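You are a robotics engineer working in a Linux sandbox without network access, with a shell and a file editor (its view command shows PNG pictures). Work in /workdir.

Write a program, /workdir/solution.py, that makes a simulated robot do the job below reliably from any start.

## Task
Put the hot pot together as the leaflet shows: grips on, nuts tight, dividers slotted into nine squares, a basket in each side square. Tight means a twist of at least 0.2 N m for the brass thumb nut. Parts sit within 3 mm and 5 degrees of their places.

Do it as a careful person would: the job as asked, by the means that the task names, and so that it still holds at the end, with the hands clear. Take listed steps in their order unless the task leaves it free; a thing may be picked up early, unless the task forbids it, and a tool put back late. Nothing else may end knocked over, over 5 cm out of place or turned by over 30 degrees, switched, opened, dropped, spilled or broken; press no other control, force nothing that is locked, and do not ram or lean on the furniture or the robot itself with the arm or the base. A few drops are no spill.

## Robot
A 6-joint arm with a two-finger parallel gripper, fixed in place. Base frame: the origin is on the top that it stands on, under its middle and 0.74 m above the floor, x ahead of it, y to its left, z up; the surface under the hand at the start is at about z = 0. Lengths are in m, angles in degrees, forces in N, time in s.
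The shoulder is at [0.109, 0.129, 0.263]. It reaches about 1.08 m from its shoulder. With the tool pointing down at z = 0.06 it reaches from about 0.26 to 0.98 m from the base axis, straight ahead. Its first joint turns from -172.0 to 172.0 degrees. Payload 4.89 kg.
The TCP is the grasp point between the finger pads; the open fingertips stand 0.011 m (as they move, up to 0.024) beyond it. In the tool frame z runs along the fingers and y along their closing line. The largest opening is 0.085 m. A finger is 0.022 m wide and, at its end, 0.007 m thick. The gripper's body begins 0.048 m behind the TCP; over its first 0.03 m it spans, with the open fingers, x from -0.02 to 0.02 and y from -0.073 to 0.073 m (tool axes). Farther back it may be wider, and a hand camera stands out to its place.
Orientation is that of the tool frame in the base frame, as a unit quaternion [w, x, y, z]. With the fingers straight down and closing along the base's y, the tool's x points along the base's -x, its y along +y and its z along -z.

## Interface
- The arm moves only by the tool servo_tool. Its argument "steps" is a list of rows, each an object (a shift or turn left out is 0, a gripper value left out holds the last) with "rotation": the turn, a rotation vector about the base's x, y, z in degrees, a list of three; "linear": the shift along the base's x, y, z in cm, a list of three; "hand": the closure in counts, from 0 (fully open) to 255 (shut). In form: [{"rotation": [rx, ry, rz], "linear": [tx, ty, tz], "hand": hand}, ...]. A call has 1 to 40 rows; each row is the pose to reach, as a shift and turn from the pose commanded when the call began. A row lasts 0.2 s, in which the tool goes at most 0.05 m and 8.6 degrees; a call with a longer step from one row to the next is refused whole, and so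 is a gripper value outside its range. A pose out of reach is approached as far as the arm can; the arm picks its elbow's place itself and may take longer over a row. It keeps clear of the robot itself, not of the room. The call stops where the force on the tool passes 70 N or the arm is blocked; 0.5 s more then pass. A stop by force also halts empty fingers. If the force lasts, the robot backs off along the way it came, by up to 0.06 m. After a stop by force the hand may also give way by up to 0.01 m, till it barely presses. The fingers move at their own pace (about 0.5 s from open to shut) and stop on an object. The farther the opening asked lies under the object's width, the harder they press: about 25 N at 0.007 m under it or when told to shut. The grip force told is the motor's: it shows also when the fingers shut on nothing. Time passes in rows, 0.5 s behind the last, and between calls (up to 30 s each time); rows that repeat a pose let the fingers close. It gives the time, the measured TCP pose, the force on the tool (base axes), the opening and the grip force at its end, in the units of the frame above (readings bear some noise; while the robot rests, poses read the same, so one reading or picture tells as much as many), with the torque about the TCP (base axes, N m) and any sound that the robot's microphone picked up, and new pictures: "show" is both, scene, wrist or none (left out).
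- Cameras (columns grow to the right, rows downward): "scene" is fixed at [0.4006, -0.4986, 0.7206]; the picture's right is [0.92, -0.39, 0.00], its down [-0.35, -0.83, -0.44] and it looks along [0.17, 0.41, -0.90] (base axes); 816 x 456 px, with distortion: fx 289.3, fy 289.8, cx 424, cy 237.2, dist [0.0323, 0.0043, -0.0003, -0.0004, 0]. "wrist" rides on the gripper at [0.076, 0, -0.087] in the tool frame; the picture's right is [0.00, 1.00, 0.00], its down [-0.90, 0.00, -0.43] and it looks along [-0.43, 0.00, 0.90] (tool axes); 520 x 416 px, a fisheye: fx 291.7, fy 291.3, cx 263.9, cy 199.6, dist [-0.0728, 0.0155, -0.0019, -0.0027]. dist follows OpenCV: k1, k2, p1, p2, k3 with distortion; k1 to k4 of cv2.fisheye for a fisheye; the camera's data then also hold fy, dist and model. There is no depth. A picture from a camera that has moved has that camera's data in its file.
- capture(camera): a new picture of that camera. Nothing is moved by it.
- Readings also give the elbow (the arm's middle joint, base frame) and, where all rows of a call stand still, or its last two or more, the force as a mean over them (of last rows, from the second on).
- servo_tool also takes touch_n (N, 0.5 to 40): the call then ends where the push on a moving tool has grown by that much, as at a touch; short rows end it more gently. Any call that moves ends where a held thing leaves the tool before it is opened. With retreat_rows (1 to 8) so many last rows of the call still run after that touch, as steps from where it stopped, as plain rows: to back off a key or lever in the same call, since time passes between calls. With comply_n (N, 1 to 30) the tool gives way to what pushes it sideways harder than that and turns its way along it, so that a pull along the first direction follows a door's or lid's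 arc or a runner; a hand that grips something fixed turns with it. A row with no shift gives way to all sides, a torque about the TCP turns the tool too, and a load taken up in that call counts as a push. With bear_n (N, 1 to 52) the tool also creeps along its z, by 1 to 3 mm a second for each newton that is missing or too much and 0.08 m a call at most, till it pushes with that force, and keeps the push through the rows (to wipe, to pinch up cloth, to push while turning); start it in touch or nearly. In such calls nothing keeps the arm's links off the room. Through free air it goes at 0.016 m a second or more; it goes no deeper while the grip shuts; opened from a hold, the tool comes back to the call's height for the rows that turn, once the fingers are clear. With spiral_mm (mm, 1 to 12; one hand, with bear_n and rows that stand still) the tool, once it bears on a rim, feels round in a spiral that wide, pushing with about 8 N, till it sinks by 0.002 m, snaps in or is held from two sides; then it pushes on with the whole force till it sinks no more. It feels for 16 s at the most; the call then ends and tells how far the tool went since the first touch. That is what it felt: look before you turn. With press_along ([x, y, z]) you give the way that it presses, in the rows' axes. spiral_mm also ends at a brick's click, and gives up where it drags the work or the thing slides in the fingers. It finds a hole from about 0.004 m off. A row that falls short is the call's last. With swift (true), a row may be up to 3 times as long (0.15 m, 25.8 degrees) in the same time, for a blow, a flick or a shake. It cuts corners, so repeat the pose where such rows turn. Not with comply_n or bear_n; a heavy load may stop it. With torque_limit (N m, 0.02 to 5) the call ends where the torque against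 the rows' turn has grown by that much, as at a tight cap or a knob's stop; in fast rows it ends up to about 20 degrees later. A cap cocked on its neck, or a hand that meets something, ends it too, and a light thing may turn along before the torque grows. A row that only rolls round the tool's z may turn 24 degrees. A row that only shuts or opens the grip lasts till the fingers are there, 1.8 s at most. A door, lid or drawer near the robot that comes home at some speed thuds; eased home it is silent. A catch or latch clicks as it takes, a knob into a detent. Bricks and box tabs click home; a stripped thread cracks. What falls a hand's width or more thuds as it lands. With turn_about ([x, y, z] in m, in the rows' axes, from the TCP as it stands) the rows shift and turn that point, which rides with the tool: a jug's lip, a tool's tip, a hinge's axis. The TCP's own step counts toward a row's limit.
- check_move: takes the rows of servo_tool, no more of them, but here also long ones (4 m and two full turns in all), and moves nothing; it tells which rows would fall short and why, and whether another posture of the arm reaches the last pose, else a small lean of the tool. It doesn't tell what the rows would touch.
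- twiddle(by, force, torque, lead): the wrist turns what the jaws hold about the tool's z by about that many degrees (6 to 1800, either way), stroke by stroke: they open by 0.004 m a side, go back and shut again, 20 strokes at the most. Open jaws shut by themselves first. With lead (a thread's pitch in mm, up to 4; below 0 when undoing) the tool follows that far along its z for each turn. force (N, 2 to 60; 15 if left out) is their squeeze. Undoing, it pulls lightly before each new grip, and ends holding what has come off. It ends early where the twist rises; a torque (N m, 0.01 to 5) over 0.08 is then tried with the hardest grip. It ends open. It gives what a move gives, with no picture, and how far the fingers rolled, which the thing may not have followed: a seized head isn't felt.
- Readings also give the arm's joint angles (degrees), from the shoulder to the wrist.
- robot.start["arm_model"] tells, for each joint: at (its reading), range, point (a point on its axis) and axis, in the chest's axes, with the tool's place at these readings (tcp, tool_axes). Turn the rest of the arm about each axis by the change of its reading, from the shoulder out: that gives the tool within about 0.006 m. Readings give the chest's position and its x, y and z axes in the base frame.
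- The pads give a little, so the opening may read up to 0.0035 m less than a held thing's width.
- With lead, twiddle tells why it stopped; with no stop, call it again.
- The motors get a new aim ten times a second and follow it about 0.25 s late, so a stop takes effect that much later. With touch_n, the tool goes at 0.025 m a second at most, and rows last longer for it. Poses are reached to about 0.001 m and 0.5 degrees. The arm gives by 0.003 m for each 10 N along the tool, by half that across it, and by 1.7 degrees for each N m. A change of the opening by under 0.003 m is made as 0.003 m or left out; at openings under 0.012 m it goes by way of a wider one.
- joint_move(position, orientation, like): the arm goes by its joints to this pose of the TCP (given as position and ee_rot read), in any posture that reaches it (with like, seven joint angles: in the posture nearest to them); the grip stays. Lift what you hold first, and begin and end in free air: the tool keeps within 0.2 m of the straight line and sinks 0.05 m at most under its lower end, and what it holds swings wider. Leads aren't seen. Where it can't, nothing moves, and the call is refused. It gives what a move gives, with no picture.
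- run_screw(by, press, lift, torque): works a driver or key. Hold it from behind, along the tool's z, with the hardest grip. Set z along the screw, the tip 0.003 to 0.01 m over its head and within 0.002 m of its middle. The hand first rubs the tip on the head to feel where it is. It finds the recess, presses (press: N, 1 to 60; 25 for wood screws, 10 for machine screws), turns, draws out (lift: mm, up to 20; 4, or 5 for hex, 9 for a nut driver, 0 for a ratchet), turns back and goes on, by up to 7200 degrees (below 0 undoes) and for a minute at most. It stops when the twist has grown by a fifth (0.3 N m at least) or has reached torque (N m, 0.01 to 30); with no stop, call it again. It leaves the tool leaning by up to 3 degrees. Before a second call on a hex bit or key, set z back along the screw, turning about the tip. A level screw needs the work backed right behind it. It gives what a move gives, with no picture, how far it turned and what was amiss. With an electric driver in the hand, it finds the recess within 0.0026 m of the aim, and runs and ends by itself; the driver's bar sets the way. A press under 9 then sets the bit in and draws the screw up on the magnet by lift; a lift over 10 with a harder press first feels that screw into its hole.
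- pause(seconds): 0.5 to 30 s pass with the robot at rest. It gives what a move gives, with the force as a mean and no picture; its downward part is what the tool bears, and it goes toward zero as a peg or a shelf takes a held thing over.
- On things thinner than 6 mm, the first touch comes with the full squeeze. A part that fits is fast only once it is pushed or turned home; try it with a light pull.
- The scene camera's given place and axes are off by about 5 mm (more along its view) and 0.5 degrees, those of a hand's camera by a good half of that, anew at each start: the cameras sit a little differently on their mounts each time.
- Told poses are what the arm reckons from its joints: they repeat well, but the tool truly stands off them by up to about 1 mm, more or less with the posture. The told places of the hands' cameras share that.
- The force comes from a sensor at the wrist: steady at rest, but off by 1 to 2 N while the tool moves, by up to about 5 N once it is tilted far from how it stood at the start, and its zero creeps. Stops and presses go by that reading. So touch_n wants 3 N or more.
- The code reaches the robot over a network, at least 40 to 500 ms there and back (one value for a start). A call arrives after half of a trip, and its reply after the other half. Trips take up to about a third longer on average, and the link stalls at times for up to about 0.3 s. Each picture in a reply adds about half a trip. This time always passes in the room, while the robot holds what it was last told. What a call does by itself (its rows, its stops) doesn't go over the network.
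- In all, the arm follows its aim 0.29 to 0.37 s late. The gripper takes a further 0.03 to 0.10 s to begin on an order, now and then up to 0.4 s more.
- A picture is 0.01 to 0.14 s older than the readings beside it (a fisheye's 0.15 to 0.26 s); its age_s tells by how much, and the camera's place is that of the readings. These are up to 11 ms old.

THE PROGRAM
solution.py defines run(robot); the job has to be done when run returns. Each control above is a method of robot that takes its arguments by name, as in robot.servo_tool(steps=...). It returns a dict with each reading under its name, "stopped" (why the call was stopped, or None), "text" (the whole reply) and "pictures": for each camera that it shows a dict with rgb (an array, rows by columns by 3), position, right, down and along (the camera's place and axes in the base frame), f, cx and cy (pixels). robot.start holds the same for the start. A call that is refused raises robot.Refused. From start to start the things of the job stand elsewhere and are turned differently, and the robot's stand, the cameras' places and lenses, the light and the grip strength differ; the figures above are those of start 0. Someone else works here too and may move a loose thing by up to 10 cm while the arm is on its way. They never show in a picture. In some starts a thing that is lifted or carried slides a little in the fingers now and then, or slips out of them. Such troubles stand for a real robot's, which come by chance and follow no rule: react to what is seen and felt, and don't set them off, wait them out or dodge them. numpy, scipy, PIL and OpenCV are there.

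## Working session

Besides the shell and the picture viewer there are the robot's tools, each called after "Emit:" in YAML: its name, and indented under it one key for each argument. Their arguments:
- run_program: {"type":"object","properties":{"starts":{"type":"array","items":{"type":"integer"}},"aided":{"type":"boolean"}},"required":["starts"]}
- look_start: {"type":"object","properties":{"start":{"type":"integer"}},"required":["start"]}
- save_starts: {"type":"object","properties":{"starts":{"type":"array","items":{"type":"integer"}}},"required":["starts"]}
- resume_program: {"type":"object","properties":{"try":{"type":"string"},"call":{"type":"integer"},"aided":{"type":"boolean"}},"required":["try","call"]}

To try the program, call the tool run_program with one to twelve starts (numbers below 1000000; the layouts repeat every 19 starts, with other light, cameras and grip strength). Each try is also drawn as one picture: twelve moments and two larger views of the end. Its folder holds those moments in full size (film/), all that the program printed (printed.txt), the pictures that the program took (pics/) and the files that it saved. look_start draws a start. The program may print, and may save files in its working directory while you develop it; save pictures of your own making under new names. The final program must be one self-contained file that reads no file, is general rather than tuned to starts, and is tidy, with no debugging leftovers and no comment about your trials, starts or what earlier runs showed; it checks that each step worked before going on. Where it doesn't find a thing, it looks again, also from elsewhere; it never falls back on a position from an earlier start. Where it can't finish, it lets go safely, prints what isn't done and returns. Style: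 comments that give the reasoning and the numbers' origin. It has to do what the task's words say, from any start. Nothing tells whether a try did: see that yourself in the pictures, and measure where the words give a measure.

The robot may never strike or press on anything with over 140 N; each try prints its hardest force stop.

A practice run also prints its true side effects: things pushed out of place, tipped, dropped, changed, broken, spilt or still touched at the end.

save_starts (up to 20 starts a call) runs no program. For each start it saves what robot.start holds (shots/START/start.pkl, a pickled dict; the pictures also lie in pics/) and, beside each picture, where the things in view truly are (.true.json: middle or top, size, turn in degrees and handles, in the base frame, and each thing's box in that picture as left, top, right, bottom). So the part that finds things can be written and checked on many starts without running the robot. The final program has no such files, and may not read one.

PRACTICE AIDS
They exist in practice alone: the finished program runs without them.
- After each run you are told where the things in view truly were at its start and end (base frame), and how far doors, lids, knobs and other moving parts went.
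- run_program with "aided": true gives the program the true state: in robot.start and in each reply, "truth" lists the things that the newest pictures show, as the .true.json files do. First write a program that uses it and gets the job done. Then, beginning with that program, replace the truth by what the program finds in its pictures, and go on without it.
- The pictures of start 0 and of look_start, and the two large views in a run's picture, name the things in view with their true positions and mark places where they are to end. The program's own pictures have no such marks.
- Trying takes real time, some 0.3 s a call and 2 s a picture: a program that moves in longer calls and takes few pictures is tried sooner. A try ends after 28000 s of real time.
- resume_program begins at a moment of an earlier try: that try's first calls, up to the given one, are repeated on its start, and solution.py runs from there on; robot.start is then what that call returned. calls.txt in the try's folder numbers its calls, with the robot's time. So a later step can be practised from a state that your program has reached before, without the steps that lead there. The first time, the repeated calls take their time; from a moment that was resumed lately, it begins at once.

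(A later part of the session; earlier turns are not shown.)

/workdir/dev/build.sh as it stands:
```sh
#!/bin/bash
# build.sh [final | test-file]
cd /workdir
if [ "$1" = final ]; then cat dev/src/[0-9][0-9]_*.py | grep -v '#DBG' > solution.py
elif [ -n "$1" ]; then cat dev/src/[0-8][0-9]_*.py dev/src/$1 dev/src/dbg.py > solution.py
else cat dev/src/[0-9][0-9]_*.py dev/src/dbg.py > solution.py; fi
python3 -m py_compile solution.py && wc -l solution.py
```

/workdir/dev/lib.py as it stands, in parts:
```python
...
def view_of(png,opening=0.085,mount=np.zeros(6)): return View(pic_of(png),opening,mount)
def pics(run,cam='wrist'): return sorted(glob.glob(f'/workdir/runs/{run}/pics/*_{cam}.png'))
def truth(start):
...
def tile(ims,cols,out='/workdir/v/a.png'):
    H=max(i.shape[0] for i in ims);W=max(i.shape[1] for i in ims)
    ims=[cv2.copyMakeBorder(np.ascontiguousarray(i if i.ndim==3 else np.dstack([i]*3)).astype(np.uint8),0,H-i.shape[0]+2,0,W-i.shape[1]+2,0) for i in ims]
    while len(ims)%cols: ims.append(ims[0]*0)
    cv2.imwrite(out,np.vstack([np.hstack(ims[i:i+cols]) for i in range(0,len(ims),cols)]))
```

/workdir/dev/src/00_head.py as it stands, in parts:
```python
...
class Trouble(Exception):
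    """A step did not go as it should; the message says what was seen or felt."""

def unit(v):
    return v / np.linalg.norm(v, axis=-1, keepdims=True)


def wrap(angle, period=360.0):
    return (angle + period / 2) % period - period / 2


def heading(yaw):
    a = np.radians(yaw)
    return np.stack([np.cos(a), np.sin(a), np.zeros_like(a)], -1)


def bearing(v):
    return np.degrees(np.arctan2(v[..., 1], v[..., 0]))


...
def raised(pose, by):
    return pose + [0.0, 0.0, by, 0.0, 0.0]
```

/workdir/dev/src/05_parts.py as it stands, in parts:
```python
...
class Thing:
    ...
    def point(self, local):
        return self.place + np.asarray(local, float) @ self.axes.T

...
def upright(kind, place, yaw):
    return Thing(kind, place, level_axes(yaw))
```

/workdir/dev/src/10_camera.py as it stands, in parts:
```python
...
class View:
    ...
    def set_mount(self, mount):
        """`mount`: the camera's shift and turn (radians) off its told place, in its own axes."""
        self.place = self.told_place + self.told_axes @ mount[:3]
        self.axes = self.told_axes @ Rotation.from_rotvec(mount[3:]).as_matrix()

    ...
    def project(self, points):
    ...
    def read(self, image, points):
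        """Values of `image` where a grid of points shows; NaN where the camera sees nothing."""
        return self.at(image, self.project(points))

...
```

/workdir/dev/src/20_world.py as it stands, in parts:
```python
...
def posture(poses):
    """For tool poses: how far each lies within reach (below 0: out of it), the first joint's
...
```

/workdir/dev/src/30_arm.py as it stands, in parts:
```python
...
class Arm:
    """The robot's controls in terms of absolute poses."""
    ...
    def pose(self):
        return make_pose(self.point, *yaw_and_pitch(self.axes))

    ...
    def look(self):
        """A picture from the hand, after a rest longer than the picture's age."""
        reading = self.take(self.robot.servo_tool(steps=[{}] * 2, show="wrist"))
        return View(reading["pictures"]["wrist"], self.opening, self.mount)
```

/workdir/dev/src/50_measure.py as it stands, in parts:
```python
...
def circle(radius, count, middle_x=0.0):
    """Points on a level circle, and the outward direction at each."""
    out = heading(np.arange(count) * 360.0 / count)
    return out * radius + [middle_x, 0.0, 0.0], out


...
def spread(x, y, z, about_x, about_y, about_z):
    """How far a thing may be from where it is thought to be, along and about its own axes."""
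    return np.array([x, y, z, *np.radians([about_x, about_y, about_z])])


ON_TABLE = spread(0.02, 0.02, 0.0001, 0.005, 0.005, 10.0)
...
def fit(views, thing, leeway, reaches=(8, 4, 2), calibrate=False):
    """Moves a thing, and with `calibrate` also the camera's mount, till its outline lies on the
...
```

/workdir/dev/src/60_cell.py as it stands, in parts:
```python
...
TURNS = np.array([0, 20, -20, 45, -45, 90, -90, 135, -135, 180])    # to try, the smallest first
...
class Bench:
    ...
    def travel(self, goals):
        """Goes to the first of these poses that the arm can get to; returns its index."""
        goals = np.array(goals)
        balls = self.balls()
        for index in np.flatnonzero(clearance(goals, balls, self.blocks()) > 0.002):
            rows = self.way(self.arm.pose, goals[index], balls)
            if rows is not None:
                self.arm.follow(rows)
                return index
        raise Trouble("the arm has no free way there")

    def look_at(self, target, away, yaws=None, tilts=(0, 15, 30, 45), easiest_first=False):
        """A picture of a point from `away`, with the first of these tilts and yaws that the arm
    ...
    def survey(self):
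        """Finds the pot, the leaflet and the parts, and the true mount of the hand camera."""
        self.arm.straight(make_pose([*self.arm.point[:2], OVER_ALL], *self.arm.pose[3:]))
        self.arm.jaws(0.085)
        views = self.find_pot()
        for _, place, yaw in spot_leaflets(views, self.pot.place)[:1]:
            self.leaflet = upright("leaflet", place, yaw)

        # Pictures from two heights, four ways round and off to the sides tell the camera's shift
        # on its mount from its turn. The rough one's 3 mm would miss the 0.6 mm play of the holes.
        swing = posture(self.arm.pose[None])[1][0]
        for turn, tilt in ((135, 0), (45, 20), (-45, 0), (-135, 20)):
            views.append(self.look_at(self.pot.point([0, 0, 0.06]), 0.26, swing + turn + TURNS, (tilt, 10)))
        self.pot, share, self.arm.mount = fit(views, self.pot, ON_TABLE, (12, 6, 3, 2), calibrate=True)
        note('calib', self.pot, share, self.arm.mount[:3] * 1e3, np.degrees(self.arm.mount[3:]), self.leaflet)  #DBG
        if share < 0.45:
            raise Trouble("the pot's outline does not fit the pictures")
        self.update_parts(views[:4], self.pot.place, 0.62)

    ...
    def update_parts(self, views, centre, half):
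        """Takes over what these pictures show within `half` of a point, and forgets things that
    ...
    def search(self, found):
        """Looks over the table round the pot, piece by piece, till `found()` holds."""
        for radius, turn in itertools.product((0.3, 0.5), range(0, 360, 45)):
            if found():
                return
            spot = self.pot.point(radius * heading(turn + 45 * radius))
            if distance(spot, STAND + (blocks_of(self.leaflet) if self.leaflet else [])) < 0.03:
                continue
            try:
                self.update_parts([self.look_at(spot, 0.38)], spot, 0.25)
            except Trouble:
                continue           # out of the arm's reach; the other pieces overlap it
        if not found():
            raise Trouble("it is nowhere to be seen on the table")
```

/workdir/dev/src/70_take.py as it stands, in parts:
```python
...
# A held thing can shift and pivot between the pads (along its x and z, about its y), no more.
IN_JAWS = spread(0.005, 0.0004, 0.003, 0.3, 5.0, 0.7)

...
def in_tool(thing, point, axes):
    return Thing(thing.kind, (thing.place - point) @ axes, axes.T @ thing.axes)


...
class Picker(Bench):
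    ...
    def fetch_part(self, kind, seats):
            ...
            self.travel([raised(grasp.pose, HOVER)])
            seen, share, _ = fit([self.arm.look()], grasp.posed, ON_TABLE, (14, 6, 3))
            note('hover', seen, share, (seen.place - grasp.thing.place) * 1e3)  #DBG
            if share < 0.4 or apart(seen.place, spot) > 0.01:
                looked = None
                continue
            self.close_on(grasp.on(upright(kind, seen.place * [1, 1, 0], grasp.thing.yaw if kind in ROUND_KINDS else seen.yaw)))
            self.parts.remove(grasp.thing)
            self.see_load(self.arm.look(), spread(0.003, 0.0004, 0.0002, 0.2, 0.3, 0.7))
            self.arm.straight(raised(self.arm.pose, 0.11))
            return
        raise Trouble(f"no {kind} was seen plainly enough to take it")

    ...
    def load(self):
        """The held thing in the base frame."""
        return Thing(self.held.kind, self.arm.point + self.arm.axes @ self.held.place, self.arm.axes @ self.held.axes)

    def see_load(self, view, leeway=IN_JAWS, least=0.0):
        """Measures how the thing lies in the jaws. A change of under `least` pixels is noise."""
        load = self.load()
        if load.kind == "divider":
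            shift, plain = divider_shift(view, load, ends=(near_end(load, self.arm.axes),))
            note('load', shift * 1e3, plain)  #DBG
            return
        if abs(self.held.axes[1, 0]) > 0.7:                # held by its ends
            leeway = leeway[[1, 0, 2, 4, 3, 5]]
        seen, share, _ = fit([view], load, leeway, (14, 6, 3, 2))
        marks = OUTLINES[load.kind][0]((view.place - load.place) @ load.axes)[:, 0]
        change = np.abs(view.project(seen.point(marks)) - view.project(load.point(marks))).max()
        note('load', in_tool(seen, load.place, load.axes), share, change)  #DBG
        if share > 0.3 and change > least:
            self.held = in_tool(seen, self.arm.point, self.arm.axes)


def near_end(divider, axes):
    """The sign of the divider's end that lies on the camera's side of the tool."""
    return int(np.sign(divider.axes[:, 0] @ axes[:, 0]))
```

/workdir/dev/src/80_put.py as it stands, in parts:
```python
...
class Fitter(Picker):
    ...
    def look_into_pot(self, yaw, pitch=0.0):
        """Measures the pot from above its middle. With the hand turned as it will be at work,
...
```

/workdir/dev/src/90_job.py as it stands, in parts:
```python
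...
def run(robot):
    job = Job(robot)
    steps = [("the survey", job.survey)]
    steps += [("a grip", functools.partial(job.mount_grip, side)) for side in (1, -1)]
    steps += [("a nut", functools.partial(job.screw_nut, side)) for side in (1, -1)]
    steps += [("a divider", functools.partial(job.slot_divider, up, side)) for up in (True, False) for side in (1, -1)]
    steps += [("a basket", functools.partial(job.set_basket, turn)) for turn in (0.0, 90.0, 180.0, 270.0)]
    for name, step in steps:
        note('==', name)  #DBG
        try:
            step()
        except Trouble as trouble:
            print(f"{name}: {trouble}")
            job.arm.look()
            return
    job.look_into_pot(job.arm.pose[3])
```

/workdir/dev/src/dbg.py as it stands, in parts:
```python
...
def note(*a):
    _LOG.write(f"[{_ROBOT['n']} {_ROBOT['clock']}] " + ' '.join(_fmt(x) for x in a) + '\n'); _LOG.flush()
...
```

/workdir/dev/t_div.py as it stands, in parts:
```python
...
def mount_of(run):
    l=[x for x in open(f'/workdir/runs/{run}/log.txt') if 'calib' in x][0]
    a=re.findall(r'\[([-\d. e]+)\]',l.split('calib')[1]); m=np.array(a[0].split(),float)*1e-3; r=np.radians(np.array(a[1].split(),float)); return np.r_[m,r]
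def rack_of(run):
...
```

View /workdir/v/a.png

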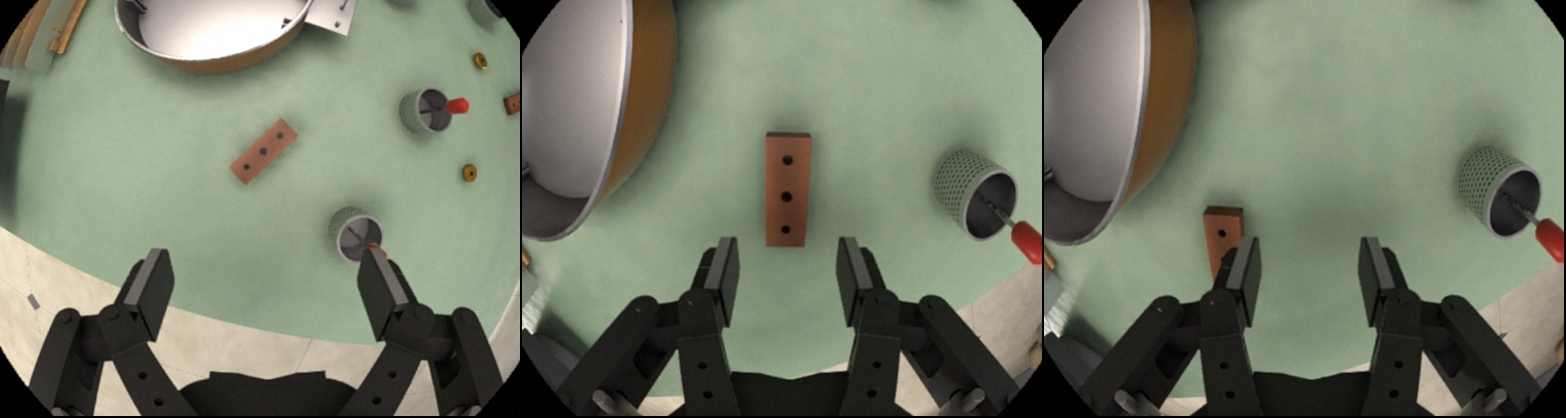

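```bash
cd /workdir; python3 - <<'E'
exec(open('/workdir/dev/lib.py').read())
a=cv2.imread('runs/003_start3/pics/000_wrist.png'); b=cv2.imread('runs/013_start3/pics/000_wrist.png'); c=cv2.imread('shots/3/pics/000_wrist.png')
print(np.abs(a.astype(int)-b).mean(),np.abs(a.astype(int)-c).mean())
for r in ('003_start3','013_start3'): print(json.load(open(f'runs/{r}/pics/000_wrist.json')))
g=lambda i:cv2.cvtColor(i,cv2.COLOR_BGR2GRAY).astype(np.float32)
print(cv2.phaseCorrelate(g(a)[:200],g(b)[:200]),cv2.phaseCorrelate(g(a)[230:],g(b)[230:]))
calls=pickle.load(open('runs/013_start3/calls.pkl','rb'))
for c in calls:
    if 'truth' in c[3]: t=c[3]['truth']
print(json.dumps(t)[:1500])
E
```

```text
0.0 0.0
{'position': [0.1988, -0.5513, 0.3911], 'right': [-0.0009, 1.0, -0.0005], 'down': [0.902, 0.001, 0.4317], 'along': [0.4317, -0.0, -0.902], 'f': 291.7, 'cx': 263.9, 'cy': 199.6, 'fy': 291.3, 'dist': [-0.0728, 0.0155, -0.0019, -0.0027], 'model': 'fisheye', 'age_s': 0.186}
{'position': [0.1988, -0.5513, 0.3911], 'right': [-0.0009, 1.0, -0.0005], 'down': [0.902, 0.001, 0.4317], 'along': [0.4317, -0.0, -0.902], 'f': 291.7, 'cx': 263.9, 'cy': 199.6, 'fy': 291.3, 'dist': [-0.0728, 0.0155, -0.0019, -0.0027], 'model': 'fisheye', 'age_s': 0.186}
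((-5.684341886080802e-14, -1.4210854715202004e-14), 1.0000000000015357) ((0.0, 0.0), 1.0)
[{"name": "hot pot", "centre": [0.303, -0.489, 0.042], "size": [0.32, 0.227, 0.084], "yaw": -93.0, "tilt": 0, "foot_top_z": [0.0, 0.084]}, {"name": "divider", "centre": [0.279, -0.131, 0.039], "size": [0.206, 0.002, 0.058], "yaw": -3.0, "tilt": 0, "foot_top_z": [0.01, 0.068]}, {"name": "divider", "centre": [0.277, -0.171, 0.039], "size": [0.206, 0.002, 0.058], "yaw": -3.0, "tilt": 0, "foot_top_z": [0.01, 0.068]}, {"name": "divider", "centre": [0.275, -0.211, 0.039], "size": [0.206, 0.002, 0.058], "yaw": -3.0, "tilt": 180, "foot_top_z": [0.01, 0.068]}, {"name": "divider", "centre": [0.273, -0.251, 0.039], "size": [0.206, 0.002, 0.058], "yaw": -3.0, "tilt": 180, "foot_top_z": [0.01, 0.068]}, {"name": "dipping basket", "centre": [0.47, -0.878, 0.055], "size": [0.054, 0.054, 0.11], "yaw": -160.0, "tilt": 0, "foot_top_z": [0.0, 0.11]}, {"name": "dipping basket", "centre": [0.059, -0.72, 0.055], "size": [0.054, 0.054, 0.11], "yaw": 114.0, "tilt": 0, "foot_top_z": [0.0, 0.11]}, {"name": "dipping basket", "centre": [0.402, -0.712, 0.055], "size": [0.054, 0.054, 0.11], "yaw": 48.0, "tilt": 0, "foot_top_z": [0.0, 0.11]}, {"name": "dipping basket", "centre": [0.224, -0.769, 0.055], "size": [0.054, 0.054, 0.11], "yaw": 94.0, "tilt": 0, "foot_top_z": [0.0, 0.11]}, {"name": "wooden grip", "centre": [0.107, -0.514, 0.007], "size": [0.028, 0.08, 0.014], "yaw": 55.0, "tilt": 0, "foot_top_z": [0.0, 0.014]}, {"name": "wooden grip", "centre": [0.338, -0.981, 0.007], "size": [0.028, 0.08, 0.014],
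```

```bash
cd /workdir; cat > dev/t_cal.py <<'E'
exec(open('/workdir/dev/lib.py').read())
def sym(view):
    """mount (x, about y, about z) from mirror symmetry of finger silhouettes - just image based: fit mirror line for tips"""
    g=view.rgb[...,1]
    return g
P=pics('013_start3')
pot0=upright('pot',[.3037,-.4901,0],87.54)
def cal(idx,pot=pot0):
    vs=[view_of(P[i]) for i in idx]
    p,sh,m=fit(vs,pot,ON_TABLE,(12,6,3,2),True)
    print(idx,p.place*1e3,round(p.yaw,2),round(sh,2),m[:3]*1e3,np.degrees(m[3:]))
    return p,m
p,m=cal(range(1,9))
cal(range(1,5)); cal(range(5,9)); cal([0,1,2,3,4,5,6,7,8,9,10])
old=np.r_[np.array([-0.5,-2.6,-2.3])*1e-3,np.radians([-0.15,-0.01,0.08])]
for name,mm in (('new',m),('old',old)):
    print(name)
    for i in range(0,11):
        v=view_of(P[i],0.085,mm); q,sh,_=fit([v],p,ON_TABLE)
        print(i,v.place,round(float(bearing(v.axes[:,0]))),((q.place-p.place)*1e3)[:2].round(2),round(q.yaw,2),round(sh,2))
E
python3 dev/t_cal.py
```

```text
range(1, 9) [ 303.678  -490.0985    0.0144] 87.54 0.73 [-1.8334 -2.8724 -2.7555] [-0.2354  0.3014 -0.2804]
range(1, 5) [ 303.9947 -490.0225   -0.0005] 87.33 0.66 [ 0.9095 -3.2788 -2.9455] [-0.2869 -0.0694 -0.1944]
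range(5, 9) [ 303.534  -490.1171    0.0565] 87.43 0.82 [-1.1947 -3.025  -2.8582] [-0.2646  0.1522 -0.1863]
[0, 1, 2, 3, 4, 5, 6, 7, 8, 9, 10] [ 303.6929 -490.0679    0.0435] 87.19 0.74 [-1.3212 -2.8082 -2.7217] [-0.2258  0.1423  0.0364]
new
0 [ 0.195  -0.5531  0.3923] 90 [-0.35  0.35] 87.49 0.81
1 [ 0.3677 -0.5324  0.4874] -123 [ 0.47 -0.06] 87.55 0.58
2 [ 0.3431 -0.4235  0.4886] -33 [0.12 0.1 ] 87.53 0.73
3 [ 0.2323 -0.4481  0.4882] 57 [0.61 0.08] 87.28 0.65
4 [ 0.2584 -0.5583  0.4877] 147 [0.47 0.14] 87.7 0.66
5 [ 0.3039 -0.4951  0.3221] 147 [-0.06 -0.17] 87.5 0.87
6 [ 0.2264 -0.4419  0.3051] 58 [-0.05  0.19] 87.6 0.82
7 [ 0.306  -0.4857  0.322 ] -33 [-0.21 -0.03] 87.53 0.87
8 [ 0.3835 -0.5408  0.3046] -123 [-0.32 -0.06] 87.59 0.73
9 [ 0.1249 -0.5962  0.3327] -75 [-0.08  1.5 ] 87.88 0.71
10 [ 0.1904 -0.6352  0.1862] -120 [-0.48  1.35] 87.54 0.94
old
0 [ 0.1955 -0.5518  0.3921] 90 [-0.09 -0.09] 87.07 0.81
1 [ 0.3666 -0.5333  0.4871] -123 [ 0.93 -0.03] 87.12 0.58
2 [ 0.3439 -0.4246  0.4883] -34 [0.05 0.55] 87.09 0.73
3 [ 0.2334 -0.4472  0.4879] 57 [ 0.2  -0.01] 86.85 0.65
4 [ 0.2575 -0.5572  0.4874] 147 [ 0.56 -0.34] 87.26 0.66
5 [ 0.303  -0.4941  0.3217] 147 [-0.19 -0.23] 87.09 0.88
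6 [ 0.2275 -0.4411  0.3049] 57 [0.06 0.3 ] 87.15 0.82
7 [ 0.3069 -0.4867  0.3216] -33 [-0.03  0.08] 87.13 0.87
8 [ 0.3824 -0.5417  0.3044] -123 [-0.35 -0.18] 87.17 0.7
9 [ 0.1249 -0.5976  0.3323] -75 [0.74 0.16] 87.38 0.72
10 [ 0.1893 -0.6361  0.1859] -120 [-0.03 -0.33] 87.54 1.0
```

```bash
cd /workdir; cat > dev/ed.py <<'E'
def sub(f,a,b):
    f='/workdir/dev/src/'+f
    s=open(f).read(); assert s.count(a)==1,(f,a,s.count(a)); open(f,'w').write(s.replace(a,b))
def between(f,a,b,new):
    f='/workdir/dev/src/'+f
    s=open(f).read(); assert s.count(a)==1,(f,a,s.count(a)); i=s.index(a); j=s.index(b,i) if b else len(s)
    open(f,'w').write(s[:i]+new+s[j:])
E
python3 - <<'E'
exec(open('/workdir/dev/ed.py').read())
between('60_cell.py','        # Pictures from two heights','        self.pot, share, self.arm.mount','''        # Pictures from two heights tell the camera's shift on its mount from its tilt, and those
        # with the pot far to one side tell its roll. As told, the camera is 3 mm off, and the
        # grips' holes have 0.6 mm of play. The room to stand aside is along the leaflet.
        facing = self.leaflet.yaw if self.leaflet else bearing(self.pot.place)
        stations = [(turn, side) for turn, sides in ((0, (-1, 0, 1)), (180, (1, 0, -1))) for side in sides]
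        for turn, side in stations:
            spot = self.pot.point([0, 0, 0.06]) + 0.2 * side * heading(facing + 90.0)
            try:
                views.append(self.look_at(spot, 0.28, facing + turn + TURNS, (15, 0, 30)))
            except NoWay:
                continue           # the other stations will do
''')
sub('60_cell.py','self.update_parts(views[:4], self.pot.place, 0.62)','self.update_parts(views, self.pot.place, 0.62)')
sub('60_cell.py','raise Trouble("the arm has no free way there")','raise NoWay("the arm has no free way there")')
sub('60_cell.py','''            except Trouble:
                continue           # out''','''            except NoWay:
                continue           # out''')
sub('00_head.py','''def unit(v):''','''class NoWay(Trouble):
    """A move was not begun, since the arm would not get there freely."""


def unit(v):''')
between('70_take.py','        if share > 0.3 and change > least:','\n\ndef near_end','''        if share > 0.3 and change > least:
            seen = in_tool(seen, self.arm.point, self.arm.axes)
            pivot = Rotation.from_matrix(seen.axes @ self.held.axes.T).as_rotvec() * [0, 1, 0]
            self.held = Thing(seen.kind, seen.place * [1, 0, 1], Rotation.from_rotvec(pivot).as_matrix() @ self.held.axes)
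        return share > 0.3
''')
sub('70_take.py','IN_JAWS = spread(0.005, 0.0004, 0.003, 0.3, 5.0, 0.7)','IN_JAWS = spread(0.005, 0.001, 0.003, 0.3, 5.0, 0.7)')
sub('70_take.py','spread(0.003, 0.0004, 0.0002, 0.2, 0.3, 0.7)','spread(0.003, 0.001, 0.0001, 0.2, 0.1, 0.7)')
between('90_job.py','    for name, step in steps:',None,'''    for name, step in steps:
        note('==', name)  #DBG
        for _ in range(3):
            try:
                step()
                break
            except Trouble as trouble:
                print(f"{name}: {trouble}")
                note('TROUBLE', trouble)  #DBG
                job.arm.look()
                if job.held and job.arm.opening < job.width - min(0.003, job.width / 2):
                    job.held = None
                    return
        else:
            return
    job.look_into_pot(job.arm.pose[3])
''')
E
dev/build.sh
```

```text
1327 solution.py
```

Emit:
run_program:
  starts: [3]
  aided: true

```text
start 3: the program ran to its end; ended at 149 s after 68 calls; force stops 0; side effects: pot grip is still touched; picture: runs/014_start3/film.png
truly, at the start (base frame, m): hot pot middle [0.303, -0.489, 0.042], turned -93.0 degrees; divider middle [0.279, -0.131, 0.039], turned -3.0 degrees; divider middle [0.277, -0.171, 0.039], turned -3.0 degrees; divider middle [0.275, -0.211, 0.039], turned -3.0 degrees; divider middle [0.273, -0.251, 0.039], turned -3.0 degrees; dipping basket middle [0.47, -0.878, 0.055], turned -160.0 degrees; dipping basket middle [0.059, -0.72, 0.055], turned 114.0 degrees; dipping basket middle [0.402, -0.712, 0.055], turned 48.0 degrees; dipping basket middle [0.224, -0.769, 0.055], turned 94.0 degrees; wooden grip middle [0.12, -0.596, 0.007], turned 59.0 degrees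; wooden grip middle [0.338, -0.981, 0.007], turned -143.0 degrees; brass thumb nut middle [0.178, -0.879, 0.007], turned 33.0 degrees; brass thumb nut middle [0.358, -0.872, 0.007], turned 176.0 degrees; leaflet middle [0.583, -0.55, 0.133], turned -83.0 degrees
truly, at the end (base frame, m): hot pot middle [0.303, -0.489, 0.042], turned -93.0 degrees; divider middle [0.275, -0.211, 0.039], turned -3.0 degrees; divider middle [0.273, -0.251, 0.039], turned -3.0 degrees; dipping basket middle [0.47, -0.878, 0.055], turned -160.0 degrees; dipping basket middle [0.059, -0.72, 0.055], turned 114.0 degrees; dipping basket middle [0.402, -0.712, 0.055], turned 48.0 degrees; wooden grip middle [0.31, -0.344, 0.065], turned 87.0 degrees; wooden grip middle [0.339, -0.981, 0.117], turned -143.0 degrees; brass thumb nut middle [0.358, -0.872, 0.007], turned 176.0 degrees
a grip: the arm has no free way there
a grip: the arm has no free way there
a grip: the arm has no free way there
```

```bash
cd /workdir; cat runs/014_start3/log.txt | cut -c1-220; python3 - <<'E'
exec(open('/workdir/dev/lib.py').read())
calls=pickle.load(open('runs/014_start3/calls.pkl','rb'))
class R: start=calls[-1][3]
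a=Arm(R); print(a.pose,posture(a.pose[None])[:2],R.start['joint angles'])
for dz in (0,.02,.04,.06,.1): print(dz,posture(raised(a.pose,dz)[None])[0])
E
```

```text
[0 0] == the survey
[12 28.1] pot 0.6892 0.6311
[25 55.6] calib pot[303.6,-490.2,-0.0 yaw 87.13 tilt 0.0,-0.0] 0.7218 [-0.49 -3.08 -2.82] [-0.2676  0.0253  0.0448] leaflet[490.0,-565.0,0.0 yaw 6.00 tilt 0.0,0.0]
[25 55.6] spot grip ((0.99 0.122 -0.596 150) (0.99 0.34 -0.98 126))
[25 55.6] spot nut ((1 0.36 -0.872 0) (0.97 0.18 -0.878 0))
[25 55.6] spot basket ((0.96 0.404 -0.712 0) (0.94 0.224 -0.77 0) (0.91 0.47 -0.876 0) (0.89 0.06 -0.72 0))
[25 55.6] rack rack[273.6,-166.2,0.0 yaw 0.00 tilt 0.0,0.0]
[25 55.6] == a grip
[27 64.4] spot grip ((0.95 0.12 -0.596 150))
[27 64.4] spot nut ()
[27 64.4] spot basket ((0.94 0.224 -0.768 0))
[27 64.4] rack rack[273.6,-166.2,0.0 yaw 0.00 tilt 0.0,0.0]
[30 70.4] hover grip[120.2,-597.2,-0.1 yaw -211.49 tilt -0.0,0.0] 0.8828 [ 0.5943 -1.0672 -0.051 ]
[37 82.6] grasp grip[120.2,-597.2,-0.0 yaw -211.49 tilt 0.0,0.0] 0 0 0.0282 [   0.12   -0.6     0.03 -211.21    0.13]
[38 83.6] load grip[0.5,0.8,-0.1 yaw -0.08 tilt -0.0,-0.0] 0.9889 2.309
[41 89.1] pot pot[303.7,-490.2,-0.1 yaw 87.11 tilt 0.0,-0.0] 0.6918 [ 0.035  -0.0664 -0.0925]
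[41 89.1] load grip[0.3,0.6,-0.5 yaw -0.07 tilt 0.0,-0.1] 1 1.882
[43 92.5] load grip[-0.2,0.9,0.6 yaw -0.13 tilt -0.2,-0.1] 0.9451 2.855
[48 102.9]   STOP servo_tool stopped in row 20: the force on the tool changed by as much as was asked; the commanded pose now lies on the row's line, as far along as the tool got (0.3116 -0.3444 0.0861) (-0.3 0.4 1) 0.02
[48 102.9] lowered [-0.1125  0.0373 -0.0152] (-0.3 0.4 1)
[50 106.0] == a grip
[52 111.0] spot grip ((1 0.34 -0.98 126))
[52 111.0] spot nut ((1 0.36 -0.872 0) (1 0.182 -0.878 0))
[52 111.0] spot basket ((0.95 0.472 -0.878 0) (0.41 0.458 -0.862 0))
[52 111.0] rack rack[273.6,-166.2,0.0 yaw 0.00 tilt 0.0,0.0]
[56 124.5] hover grip[339.3,-981.6,0.0 yaw -232.68 tilt 0.0,-0.0] 0.9609 [-0.3426 -1.4716  0.0173]
[63 136.7] grasp grip[339.3,-981.6,0.0 yaw -232.68 tilt 0.0,0.0] 0 -30 0.0282 [   0.33   -0.97    0.03 -232.63  -29.81]
[64 137.7] load grip[0.1,0.2,0.1 yaw -0.09 tilt 0.0,-0.0] 0.9891 0.7031
[65 139.6] TROUBLE the arm has no free way there
[66 142.5] TROUBLE the arm has no free way there
[67 145.6] TROUBLE the arm has no free way there
[68 148.6] cpu 15.19
[   0.3341   -0.9747    0.1399 -232.6347  -29.8128] (array([0.0002]), array([-85.6612])) [-85.6, 76.6, 0.0, 21.4, 123.7, 74.4, 150.6]
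0 [0.0002]
0.02 [-0.0011]
0.04 [-0.003]
0.06 [-0.0053]
0.1 [-0.0114]
```

```bash
cd /workdir; cat > dev/runlib.py <<'E'
exec(open('/workdir/dev/lib.py').read())
def mount_of(run):
    l=[x for x in open(f'/workdir/runs/{run}/log.txt') if 'calib' in x][0]
    a=re.findall(r'\[([-\d. e]+)\]',l.split('calib')[1]); m=np.array(a[0].split(),float)*1e-3; r=np.radians(np.array(a[1].split(),float)); return np.r_[m,r]
class Run:
    def __init__(s,run):
        if not os.path.isdir(f'/workdir/runs/{run}'): run=os.path.basename(sorted(glob.glob(f'/workdir/runs/*_start{run}'))[-1])
        s.run=run; s.calls=pickle.load(open(f'/workdir/runs/{run}/calls.pkl','rb')); s.by={c[0]:c for c in s.calls}
        try: s.mount=mount_of(run)
        except Exception: s.mount=np.zeros(6)
        ns=[c[0] for c in s.calls if 'wrist' in (c[3].get('pictures') or {})]
        s.png=dict(zip(ns,pics(run)[1:]))
    def arm(s,n):
        class R: start=s.by[n][3]
        a=Arm(R); a.mount=s.mount; return a
    def view(s,n): return view_of(s.png[n],s.by[n][3]['opening'],s.mount)
    def img(s,n):
        im=cv2.imread(s.png[n]); cv2.putText(im,str(n),(230,410),0,0.7,(0,255,255),2); return im
    def truth(s,n,name=''): return [(t['name'],t['centre'],t['yaw'],t['tilt']) for t in s.by[n][3].get('truth',[]) if name in t['name']]
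    def show(s,ns,cols=3):
        tile([s.img(n) for n in ns if n in s.png],cols)
    def last(s,k,upto=10**9): return [n for n in s.png if n<=upto][-k:]
E
python3 - <<'E'
exec(open('/workdir/dev/runlib.py').read())
r=Run('3'); ims=[]
for n in (38,41,43,64):
    a=r.arm(n); v=r.view(n); im=cv2.resize(r.img(n)[160:400,164:364],None,fx=2,fy=2,interpolation=cv2.INTER_CUBIC)
    print(n,a.pose,r.truth(n,'grip'),r.by[n][3]['ft_force'],r.by[n][3]['grip_force'])
    for y in (-.014,0,.014):
        P=a.point+np.array([[x,y,0.014] for x in np.linspace(-.04,.04,9)])@a.axes.T
        for u in v.project(P): cv2.circle(im,tuple(np.round(((u-[164,160]+.5)*2-.5)*16).astype(int)),16,(0,255,255),-1,cv2.LINE_AA,4)
    ims.append(im)
tile(ims,4)
E
```

```text
38 [   0.1206   -0.5967    0.0282 -211.2134    0.1283] [('wooden grip', [0.119, -0.596, 0.007], 59.0, 0), ('wooden grip', [0.338, -0.981, 0.007], -143.0, 0)] [-0.6, 0.1, -0.6] 25.1
41 [   0.2953   -0.4899    0.2238 -183.093     0.1083] [('wooden grip', [0.294, -0.49, 0.203], 87.0, 0), ('wooden grip', [0.338, -0.981, 0.007], -143.0, 0)] [-0.6, -0.3, -0.3] 24.8
43 [   0.3116   -0.3438    0.1204 -182.6353    0.1172] [('wooden grip', [0.311, -0.344, 0.1], 87.0, 0), ('wooden grip', [0.338, -0.981, 0.007], -143.0, 0)] [-0.1, 0.1, 0.9] 24.9
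64 [   0.3339   -0.9748    0.0299 -232.6347  -29.8128] [('wooden grip', [0.31, -0.344, 0.065], 87.0, 0), ('wooden grip', [0.339, -0.981, 0.007], -143.0, 0)] [0.1, -0.1, 1.0] 24.8
```

View /workdir/v/a.png

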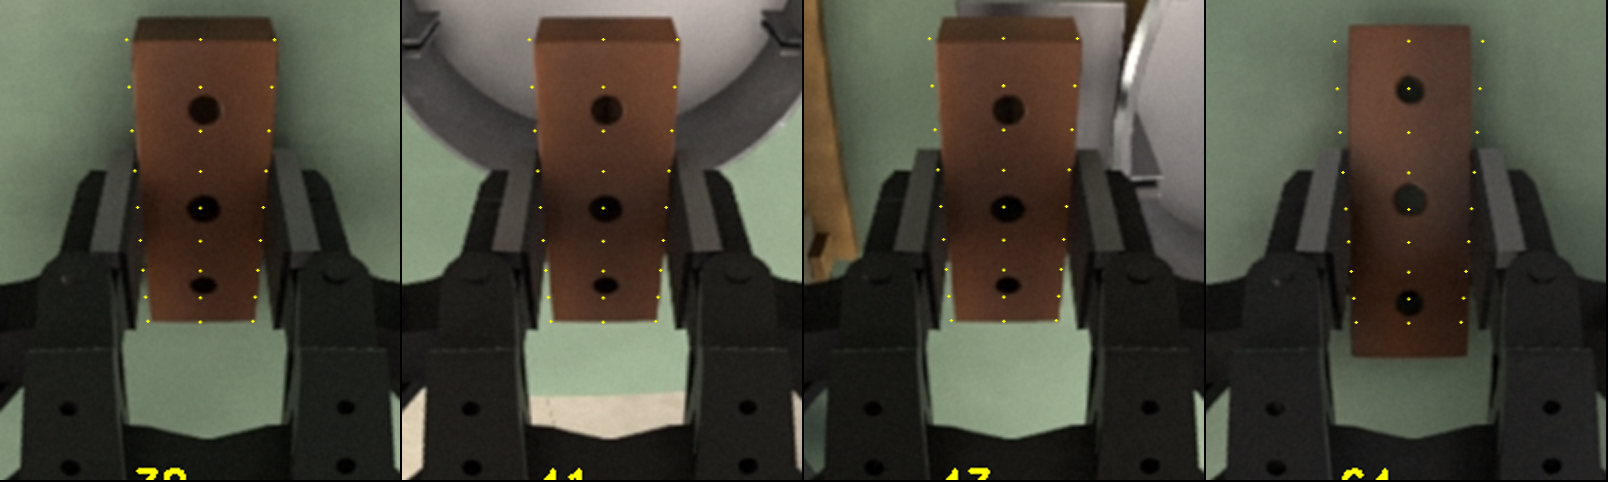

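```bash
cd /workdir; python3 - <<'E'
exec(open('/workdir/dev/runlib.py').read())
r=Run('3')
R0=np.array([[0,1,0],[-.9026,0,-.4305],[-.4305,0,.9026]]).T
for n in r.png:
    a=r.arm(n); v=r.view(n)
    print(n,((v.told_place-a.point)@a.axes*1e3).round(2),Rotation.from_matrix(R0.T@a.axes.T@v.told_axes).as_rotvec(degrees=True).round(3),r.by[n][3]['ee_rot'],r.by[n][3]['position'])
print(r.by[64][3]['text'])
print(r.by[64][3]['pictures'])
E
```

```text
6 [ 76.9    0.31 -86.82] [ 0.099  0.06  -0.033] [0.002, 0.959, -0.284, 0.002] [0.3002, -0.49, 0.3998]
8 [ 75.62   0.43 -86.87] [ 0.093  0.058 -0.021] [0.0, 0.88, 0.475, 0.001] [0.3003, -0.4902, 0.4]
10 [ 75.86  -0.73 -86.89] [-0.029  0.098 -0.004] [0.002, 0.287, 0.958, 0.0] [0.3003, -0.4901, 0.3997]
12 [ 76.81  -0.53 -86.7 ] [-0.107 -0.016 -0.038] [0.002, -0.477, 0.879, -0.001] [0.2997, -0.4902, 0.3999]
14 [ 76.25  -0.74 -86.66] [-0.133  0.014 -0.059] [-0.003, -0.054, 0.999, 0.001] [0.3291, -0.6879, 0.2441]
16 [ 76.35  -0.39 -86.74] [-0.042  0.053  0.001] [0.003, -0.054, 0.999, -0.002] [0.3086, -0.4899, 0.2432]
18 [ 76.34  -0.43 -87.12] [-0.051 -0.096 -0.061] [0.0, -0.05, 0.999, 0.002] [0.2877, -0.2906, 0.2431]
21 [ 76.42   0.55 -86.59] [0.032 0.07  0.011] [-0.001, 0.999, 0.054, 0.002] [0.2799, -0.2916, 0.2436]
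23 [ 76.36   0.68 -87.07] [ 0.173 -0.019 -0.039] [0.002, 0.999, 0.05, -0.001] [0.3016, -0.4905, 0.2438]
25 [ 76.53   0.6  -86.7 ] [ 0.132  0.078 -0.022] [-0.001, 0.999, 0.054, -0.002] [0.3225, -0.6894, 0.2435]
27 [ 76.47   0.54 -86.7 ] [ 0.137  0.116 -0.002] [-0.017, 0.983, 0.129, 0.131] [0.0727, -0.6091, 0.2267]
30 [ 76.46   0.23 -86.59] [ 0.103  0.022 -0.081] [-0.001, 0.966, -0.26, 0.001] [0.1199, -0.5967, 0.0976]
38 [ 76.57   0.5  -86.77] [ 0.077 -0.001 -0.081] [0.003, 0.963, -0.269, -0.002] [0.1206, -0.5967, 0.0282]
41 [ 76.45   0.32 -86.84] [ 0.146  0.006 -0.017] [0.002, 1.0, -0.027, -0.001] [0.2953, -0.4899, 0.2238]
43 [ 76.34   0.61 -86.96] [ 0.107  0.042 -0.013] [-0.001, 1.0, -0.023, -0.001] [0.3116, -0.3438, 0.1204]
52 [ 75.65   0.2  -86.56] [0.031 0.049 0.077] [0.169, 0.735, 0.626, -0.198] [0.3591, -0.8575, 0.1957]
56 [ 76.85   0.14 -86.52] [ 0.074 -0.109 -0.13 ] [0.118, 0.86, -0.44, 0.229] [0.3341, -0.9728, 0.0998]
64 [ 76.82   0.31 -86.56] [ 0.071 -0.121  0.029] [0.115, 0.866, -0.428, 0.23] [0.3339, -0.9748, 0.0299]
66 [ 76.89   0.37 -86.52] [ 0.072 -0.111  0.035] [0.115, 0.866, -0.428, 0.23] [0.3341, -0.9747, 0.1399]
67 [ 76.89   0.37 -86.52] [ 0.072 -0.111  0.035] [0.115, 0.866, -0.428, 0.23] [0.3341, -0.9747, 0.1399]
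68 [ 76.89   0.37 -86.52] [ 0.072 -0.111  0.033] [0.115, 0.866, -0.428, 0.23] [0.3341, -0.9747, 0.1399]
clock: 137.7
position: [0.3339, -0.9748, 0.0299]
ee_rot: [0.115, 0.866, -0.428, 0.23]
ft_force: [0.1, -0.1, 1.0]
mean force: [0.24, -0.52, 1.24]
ft_torque: [0.14, 0.13, 0.0]
opening: 0.0282
grip_force: 24.8
joint angles: [-85.6, 85.1, 0.0, 20.2, 130.9, 74.4, 150.6]
elbow: [0.099, -0.4221, 0.3]
joints allow a turn about the tool's z of: [20.0, -320.0]
chest position: [-0.0002, 0.0001, 0.2628]
chest axes: [[1.0, 0.0, 0.0], [0.0, 1.0, 0.0], [0.0, 0.0, 1.0]]
{'wrist': {'position': array([ 0.3482, -0.9936,  0.1432]), 'right': array([-0.795 , -0.6067,  0.0002]), 'down': array([-0.6048,  0.7927, -0.0764]), 'along': array([ 0.0463, -0.0609, -0.9971]), 'f': 291.7, 'cx': 263.9, 'cy': 199.6, 'fy': 291.3, 'dist': array([-0.0728,  0.0155, -0.0019, -0.0027]), 'model': 'fisheye', 'age_s': 0.211}}
```

```bash
cd /workdir; python3 - <<'E'
exec(open('/workdir/dev/runlib.py').read())
R0=np.array([[0,1,0],[-.9026,0,-.4305],[-.4305,0,.9026]]).T
for run in ('014_start3','012_start39','012_start54'):
    r=Run(run); D=[];W=[];A=[]
    for n in r.png:
        a=r.arm(n); v=r.view(n)
        D.append(v.told_place-a.point); W.append(v.told_axes); A.append(a.axes)
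    A=np.array(A);D=np.array(D)
    c,*_=np.linalg.lstsq(np.concatenate([A,np.tile(np.eye(3),(len(A),1,1))*[1,1,0]],2).reshape(-1,6),D.ravel(),rcond=None)
    print(run,c*1e3)
    for n,a,d,w in zip(r.png,A,D,W):
        rr=r.by[n][3]
        print(n,((d-a@c[:3])*1e3).round(2),Rotation.from_matrix(w@(a@R0).T).as_rotvec(degrees=True).round(2),rr['position'],rr['chest position'],np.array(rr['chest axes'])[[0,0,1],[1,2,2]])
E
```

```text
014_start3 [ 76.3272  -0.0365 -86.8036   0.0978  -0.6137   0.    ]
6 [ 0.3  -0.6   0.02] [-0.09 -0.06  0.06] [0.3002, -0.49, 0.3998] [-0.0002, 0.0001, 0.2628] [0. 0. 0.]
8 [-0.   -0.85  0.06] [ 0.05 -0.09  0.04] [0.3003, -0.4902, 0.4] [-0.0002, 0.0001, 0.2628] [0. 0. 0.]
10 [ 0.01 -0.84  0.09] [ 0.06 -0.07  0.05] [0.3003, -0.4901, 0.3997] [-0.0002, 0.0001, 0.2628] [0. 0. 0.]
12 [ 0.16 -0.67 -0.11] [ 0.07 -0.08  0.03] [0.2997, -0.4902, 0.3999] [-0.0002, 0.0001, 0.2628] [0. 0. 0.]
14 [ 0.15 -0.69 -0.15] [ 0.   -0.13  0.06] [0.3291, -0.6879, 0.2441] [-0.0002, 0.0001, 0.2628] [0. 0. 0.]
16 [ 0.02 -0.35 -0.06] [ 0.05 -0.04  0.02] [0.3086, -0.4899, 0.2432] [-0.0002, 0.0001, 0.2628] [0. 0. 0.]
18 [ 0.02 -0.4   0.31] [-0.11 -0.06  0.01] [0.2877, -0.2906, 0.2431] [-0.0002, 0.0001, 0.2628] [0. 0. 0.]
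21 [ 0.16 -0.57 -0.22] [-0.06 -0.04  0.02] [0.2799, -0.2916, 0.2436] [-0.0002, 0.0001, 0.2628] [0. 0. 0.]
23 [ 0.1  -0.71  0.27] [ 0.05 -0.17  0.03] [0.3016, -0.4905, 0.2438] [-0.0002, 0.0001, 0.2628] [0. 0. 0.]
25 [ 0.27 -0.61 -0.11] [-0.05 -0.14  0.05] [0.3225, -0.6894, 0.2435] [-0.0002, 0.0001, 0.2628] [0. 0. 0.]
27 [ 0.31 -0.51 -0.06] [-0.07 -0.16  0.02] [0.0727, -0.6091, 0.2267] [-0.0002, 0.0001, 0.2628] [0. 0. 0.]
30 [-0.02 -0.3  -0.21] [-0.04 -0.1   0.08] [0.1199, -0.5967, 0.0976] [-0.0002, 0.0001, 0.2628] [0. 0. 0.]
38 [-0.07 -0.58 -0.03] [-0.01 -0.08  0.07] [0.1206, -0.5967, 0.0282] [-0.0002, 0.0001, 0.2628] [0. 0. 0.]
41 [ 0.1  -0.36  0.04] [-0.01 -0.15  0.02] [0.2953, -0.4899, 0.2238] [-0.0002, 0.0001, 0.2628] [0. 0. 0.]
43 [-0.02 -0.65  0.15] [-0.04 -0.11  0.03] [0.3116, -0.3438, 0.1204] [-0.0002, 0.0001, 0.2628] [0. 0. 0.]
52 [ 0.12 -0.73  0.13] [ 0.02 -0.1  -0.  ] [0.3591, -0.8575, 0.1957] [-0.0002, 0.0001, 0.2628] [0. 0. 0.]
56 [ 0.21 -0.58  0.02] [-0.   -0.12  0.14] [0.3341, -0.9728, 0.0998] [-0.0002, 0.0001, 0.2628] [0. 0. 0.]
64 [ 0.06 -0.64  0.04] [ 0.02 -0.14 -0.02] [0.3339, -0.9748, 0.0299] [-0.0002, 0.0001, 0.2628] [0. 0. 0.]
66 [ 0.06 -0.74  0.04] [ 0.01 -0.13 -0.03] [0.3341, -0.9747, 0.1399] [-0.0002, 0.0001, 0.2628] [0. 0. 0.]
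67 [ 0.06 -0.74  0.04] [ 0.01 -0.13 -0.03] [0.3341, -0.9747, 0.1399] [-0.0002, 0.0001, 0.2628] [0. 0. 0.]
68 [ 0.06 -0.74  0.04] [ 0.01 -0.13 -0.02] [0.3341, -0.9747, 0.1399] [-0.0002, 0.0001, 0.2628] [0. 0. 0.]
012_start39 [ 76.3531  -0.0653 -86.8835   0.4711   0.3422   0.    ]
6 [0.49 0.38 0.01] [-0.05 -0.02  0.03] [0.3402, -0.5507, 0.4007] [-0.0002, 0.0, 0.263] [0. 0. 0.]
8 [0.66 0.3  0.16] [-0.    0.16 -0.  ] [0.34, -0.55, 0.3994] [-0.0002, 0.0, 0.263] [0. 0. 0.]
10 [0.54 0.24 0.02] [-0.05  0.09 -0.01] [0.3404, -0.5497, 0.4003] [-0.0002, 0.0, 0.263] [0. 0. 0.]
12 [0.23 0.42 0.27] [-0.04 -0.01  0.01] [0.3399, -0.5498, 0.4] [-0.0002, 0.0, 0.263] [0. 0. 0.]
14 [0.3  0.31 0.06] [-0.    0.02  0.06] [0.3655, -0.5065, 0.2163] [-0.0002, 0.0, 0.263] [0. 0. 0.]
16 [ 0.31  0.08 -0.16] [0.06 0.08 0.07] [0.3359, -0.5469, 0.2242] [-0.0002, 0.0, 0.263] [0. 0. 0.]
18 [0.31 0.24 0.  ] [ 0.07  0.01 -0.01] [0.3141, -0.5942, 0.2163] [-0.0002, 0.0, 0.263] [0. 0. 0.]
20 [ 0.64  0.43 -0.25] [0.05 0.08 0.06] [0.3444, -0.5526, 0.2245] [-0.0002, 0.0, 0.263] [0. 0. 0.]
22 [ 0.62  0.43 -0.22] [-0.03  0.12  0.07] [0.2283, -0.2376, 0.2159] [-0.0002, 0.0, 0.263] [0. 0. 0.]
25 [0.61 0.59 0.06] [-0.01  0.13 -0.01] [0.319, -0.2405, 0.1958] [-0.0002, 0.0, 0.263] [0. 0. 0.]
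012_start54 [ 76.3024   0.0672 -86.8694   0.6966  -0.5072   0.    ]
5 [ 0.44 -0.59  0.15] [-0.01 -0.02  0.03] [0.386, 0.2818, 0.4003] [-0.0, -0.0, 0.263] [0. 0. 0.]
7 [ 0.63 -0.51 -0.07] [-0.    0.06 -0.03] [0.386, 0.2818, 0.4] [-0.0, -0.0, 0.263] [0. 0. 0.]
9 [ 0.96 -0.5   0.12] [-0.1  -0.01  0.  ] [0.386, 0.2819, 0.3997] [-0.0, -0.0, 0.263] [0. 0. 0.]
11 [ 0.84 -0.67  0.07] [ 0.05 -0.01  0.01] [0.3853, 0.282, 0.4001] [-0.0, -0.0, 0.263] [0. 0. 0.]
14 [ 0.93 -0.85  0.13] [ 0.02  0.05 -0.08] [0.2052, 0.555, 0.4001] [-0.0, -0.0, 0.263] [0. 0. 0.]
16 [ 0.54 -0.14 -0.05] [-0.05  0.   -0.03] [0.2047, 0.5546, 0.3998] [-0.0, -0.0, 0.263] [0. 0. 0.]
18 [ 0.93 -0.38 -0.35] [-0.06  0.07 -0.01] [0.2052, 0.5549, 0.4003] [-0.0, -0.0, 0.263] [0. 0. 0.]
20 [ 0.82 -0.33 -0.14] [ 0.01  0.02 -0.01] [0.2052, 0.5551, 0.3999] [-0.0, -0.0, 0.263] [0. 0. 0.]
22 [ 0.92 -0.43 -0.13] [ 0.03  0.   -0.02] [0.1558, 0.5407, 0.2164] [-0.0, -0.0, 0.263] [0. 0. 0.]
24 [ 0.33 -0.55 -0.13] [ 0.01 -0.05 -0.02] [0.207, 0.5495, 0.2242] [-0.0, -0.0, 0.263] [0. 0. 0.]
26 [ 0.53 -0.61 -0.  ] [-0.03  0.04  0.02] [0.2535, 0.5697, 0.2163] [-0.0, -0.0, 0.263] [0. 0. 0.]
28 [ 0.41 -0.45  0.07] [-0.01 -0.09 -0.  ] [0.2036, 0.5604, 0.2242] [-0.0, -0.0, 0.263] [0. 0. 0.]
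30 [ 0.84 -0.66  0.13] [ 0.04 -0.01 -0.02] [0.3089, 0.8679, 0.2162] [-0.0, -0.0, 0.263] [0. 0. 0.]
32 [ 0.62 -0.41  0.25] [-0.1   0.05 -0.1 ] [0.2322, 0.888, 0.1927] [-0.0, -0.0, 0.263] [0. 0. 0.]
```

```bash
cd /workdir; python3 - <<'E'
exec(open('/workdir/dev/runlib.py').read())
for run,ns in (('014_start3',(6,8,10,12,14,16,18,21,23,25,41)),('012_start39',(6,8,10,12,14,16,18,20)),('012_start54',(14,16,18,20,22,24,26,28)),('012_start56',(6,8,10,12,14,16,18,20)),('012_start42',(6,8,10,12,14,16,18,20))):
    r=Run(run)
    l=[x for x in open(f'runs/{run}/log.txt') if 'calib' in x][0]; x,y,_,yaw=map(float,re.findall(r'pot\[([-\d.]+),([-\d.]+),([-\d.]+) yaw ([-\d.]+)',l)[0])
    pot=upright('pot',[x/1e3,y/1e3,0],yaw)
    arms=[r.arm(n) for n in ns]; vs=[r.view(n) for n in ns]
    C=np.mean([(v.told_place-a.point)@a.axes for a,v in zip(arms,vs)],0); RC=Rotation.from_matrix([a.axes.T@v.told_axes for a,v in zip(arms,vs)]).mean().as_matrix()
    for w in (0,0.5,1):
        vs=[r.view(n) for n in ns]
        for a,v in zip(arms,vs):
            v.told_place=v.told_place*(1-w)+w*(a.point+a.axes@C)
            v.told_axes=Rotation.from_matrix([v.told_axes,a.axes@RC]).mean([1-w+1e-9,w+1e-9]).as_matrix(); v.set_mount(r.mount)
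        p,sh,m=fit(vs,pot,ON_TABLE,(6,3,2),True)
        e=[]
        for v in vs:
            q,_,_=fit([v],p,ON_TABLE,(3,2)); e.append([*((q.place-p.place)*1e3)[:2],wrap(q.yaw-p.yaw)])
        print(run,w,(p.place*1e3).round(2),round(p.yaw,2),'rms',np.sqrt(np.mean(np.square(e),0)).round(3),(m[:3]*1e3).round(2),np.degrees(m[3:]).round(2))
E
```

```text
014_start3 0 [ 303.62 -490.16   -0.  ] 87.12 rms [0.287 0.295 0.107] [-0.54 -3.04 -2.85] [-0.26  0.03  0.05]
014_start3 0.5 [ 303.3 -489.9    0. ] 87.09 rms [0.255 0.346 0.1  ] [-0.39 -3.17 -2.92] [-0.29 -0.    0.08]
014_start3 1 [ 302.99 -489.65    0.01] 87.06 rms [0.241 0.494 0.097] [-0.29 -3.33 -2.98] [-0.32 -0.03  0.11]
012_start39 0 [ 338.22 -551.44    0.16] 77.94 rms [0.181 0.147 0.069] [-0.05  2.39 -1.68] [-0.08  0.44 -0.26]
012_start39 0.5 [ 338.17 -551.6     0.16] 78.0 rms [0.132 0.167 0.069] [ 0.1   2.23 -1.68] [-0.1   0.43 -0.32]
012_start39 1 [ 338.12 -551.78    0.15] 78.05 rms [0.152 0.298 0.073] [ 0.27  2.07 -1.67] [-0.12  0.41 -0.37]
012_start54 0 [204.63 556.39   0.1 ] 10.07 rms [0.164 0.128 0.028] [ 1.14 -4.13 -1.51] [-0.22  0.24 -0.09]
012_start54 0.5 [204.31 556.67   0.01] 9.8 rms [0.195 0.109 0.029] [ 1.35 -4.13 -1.44] [-0.21  0.14  0.16]
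012_start54 1 [204.   556.95  -0.08] 9.53 rms [0.249 0.154 0.035] [ 1.54 -4.14 -1.38] [-0.21  0.05  0.41]
012_start56 0 [ 343.23 -472.67   -0.06] 89.29 rms [0.173 0.142 0.048] [-1.96 -1.88  0.59] [-0.09  0.17 -0.02]
012_start56 0.5 [ 343.43 -472.34   -0.03] 88.92 rms [0.111 0.221 0.037] [-1.64 -1.83  0.59] [-0.08  0.04  0.32]
012_start56 1 [ 343.63 -472.01    0.  ] 88.58 rms [0.067 0.368 0.042] [-1.35 -1.78  0.6 ] [-0.08 -0.08  0.64]
012_start42 0 [ 313.25 -497.88    0.09] -269.97 rms [0.301 0.195 0.11 ] [-2.43 -4.29  0.59] [-0.31  0.02  0.06]
012_start42 0.5 [ 313.09 -497.68    0.11] 89.88 rms [0.322 0.144 0.114] [-2.23 -4.13  0.56] [-0.29 -0.04  0.19]
012_start42 1 [ 312.93 -497.49    0.14] 89.73 rms [0.351 0.211 0.12 ] [-2.05 -3.95  0.54] [-0.27 -0.1   0.31]
```

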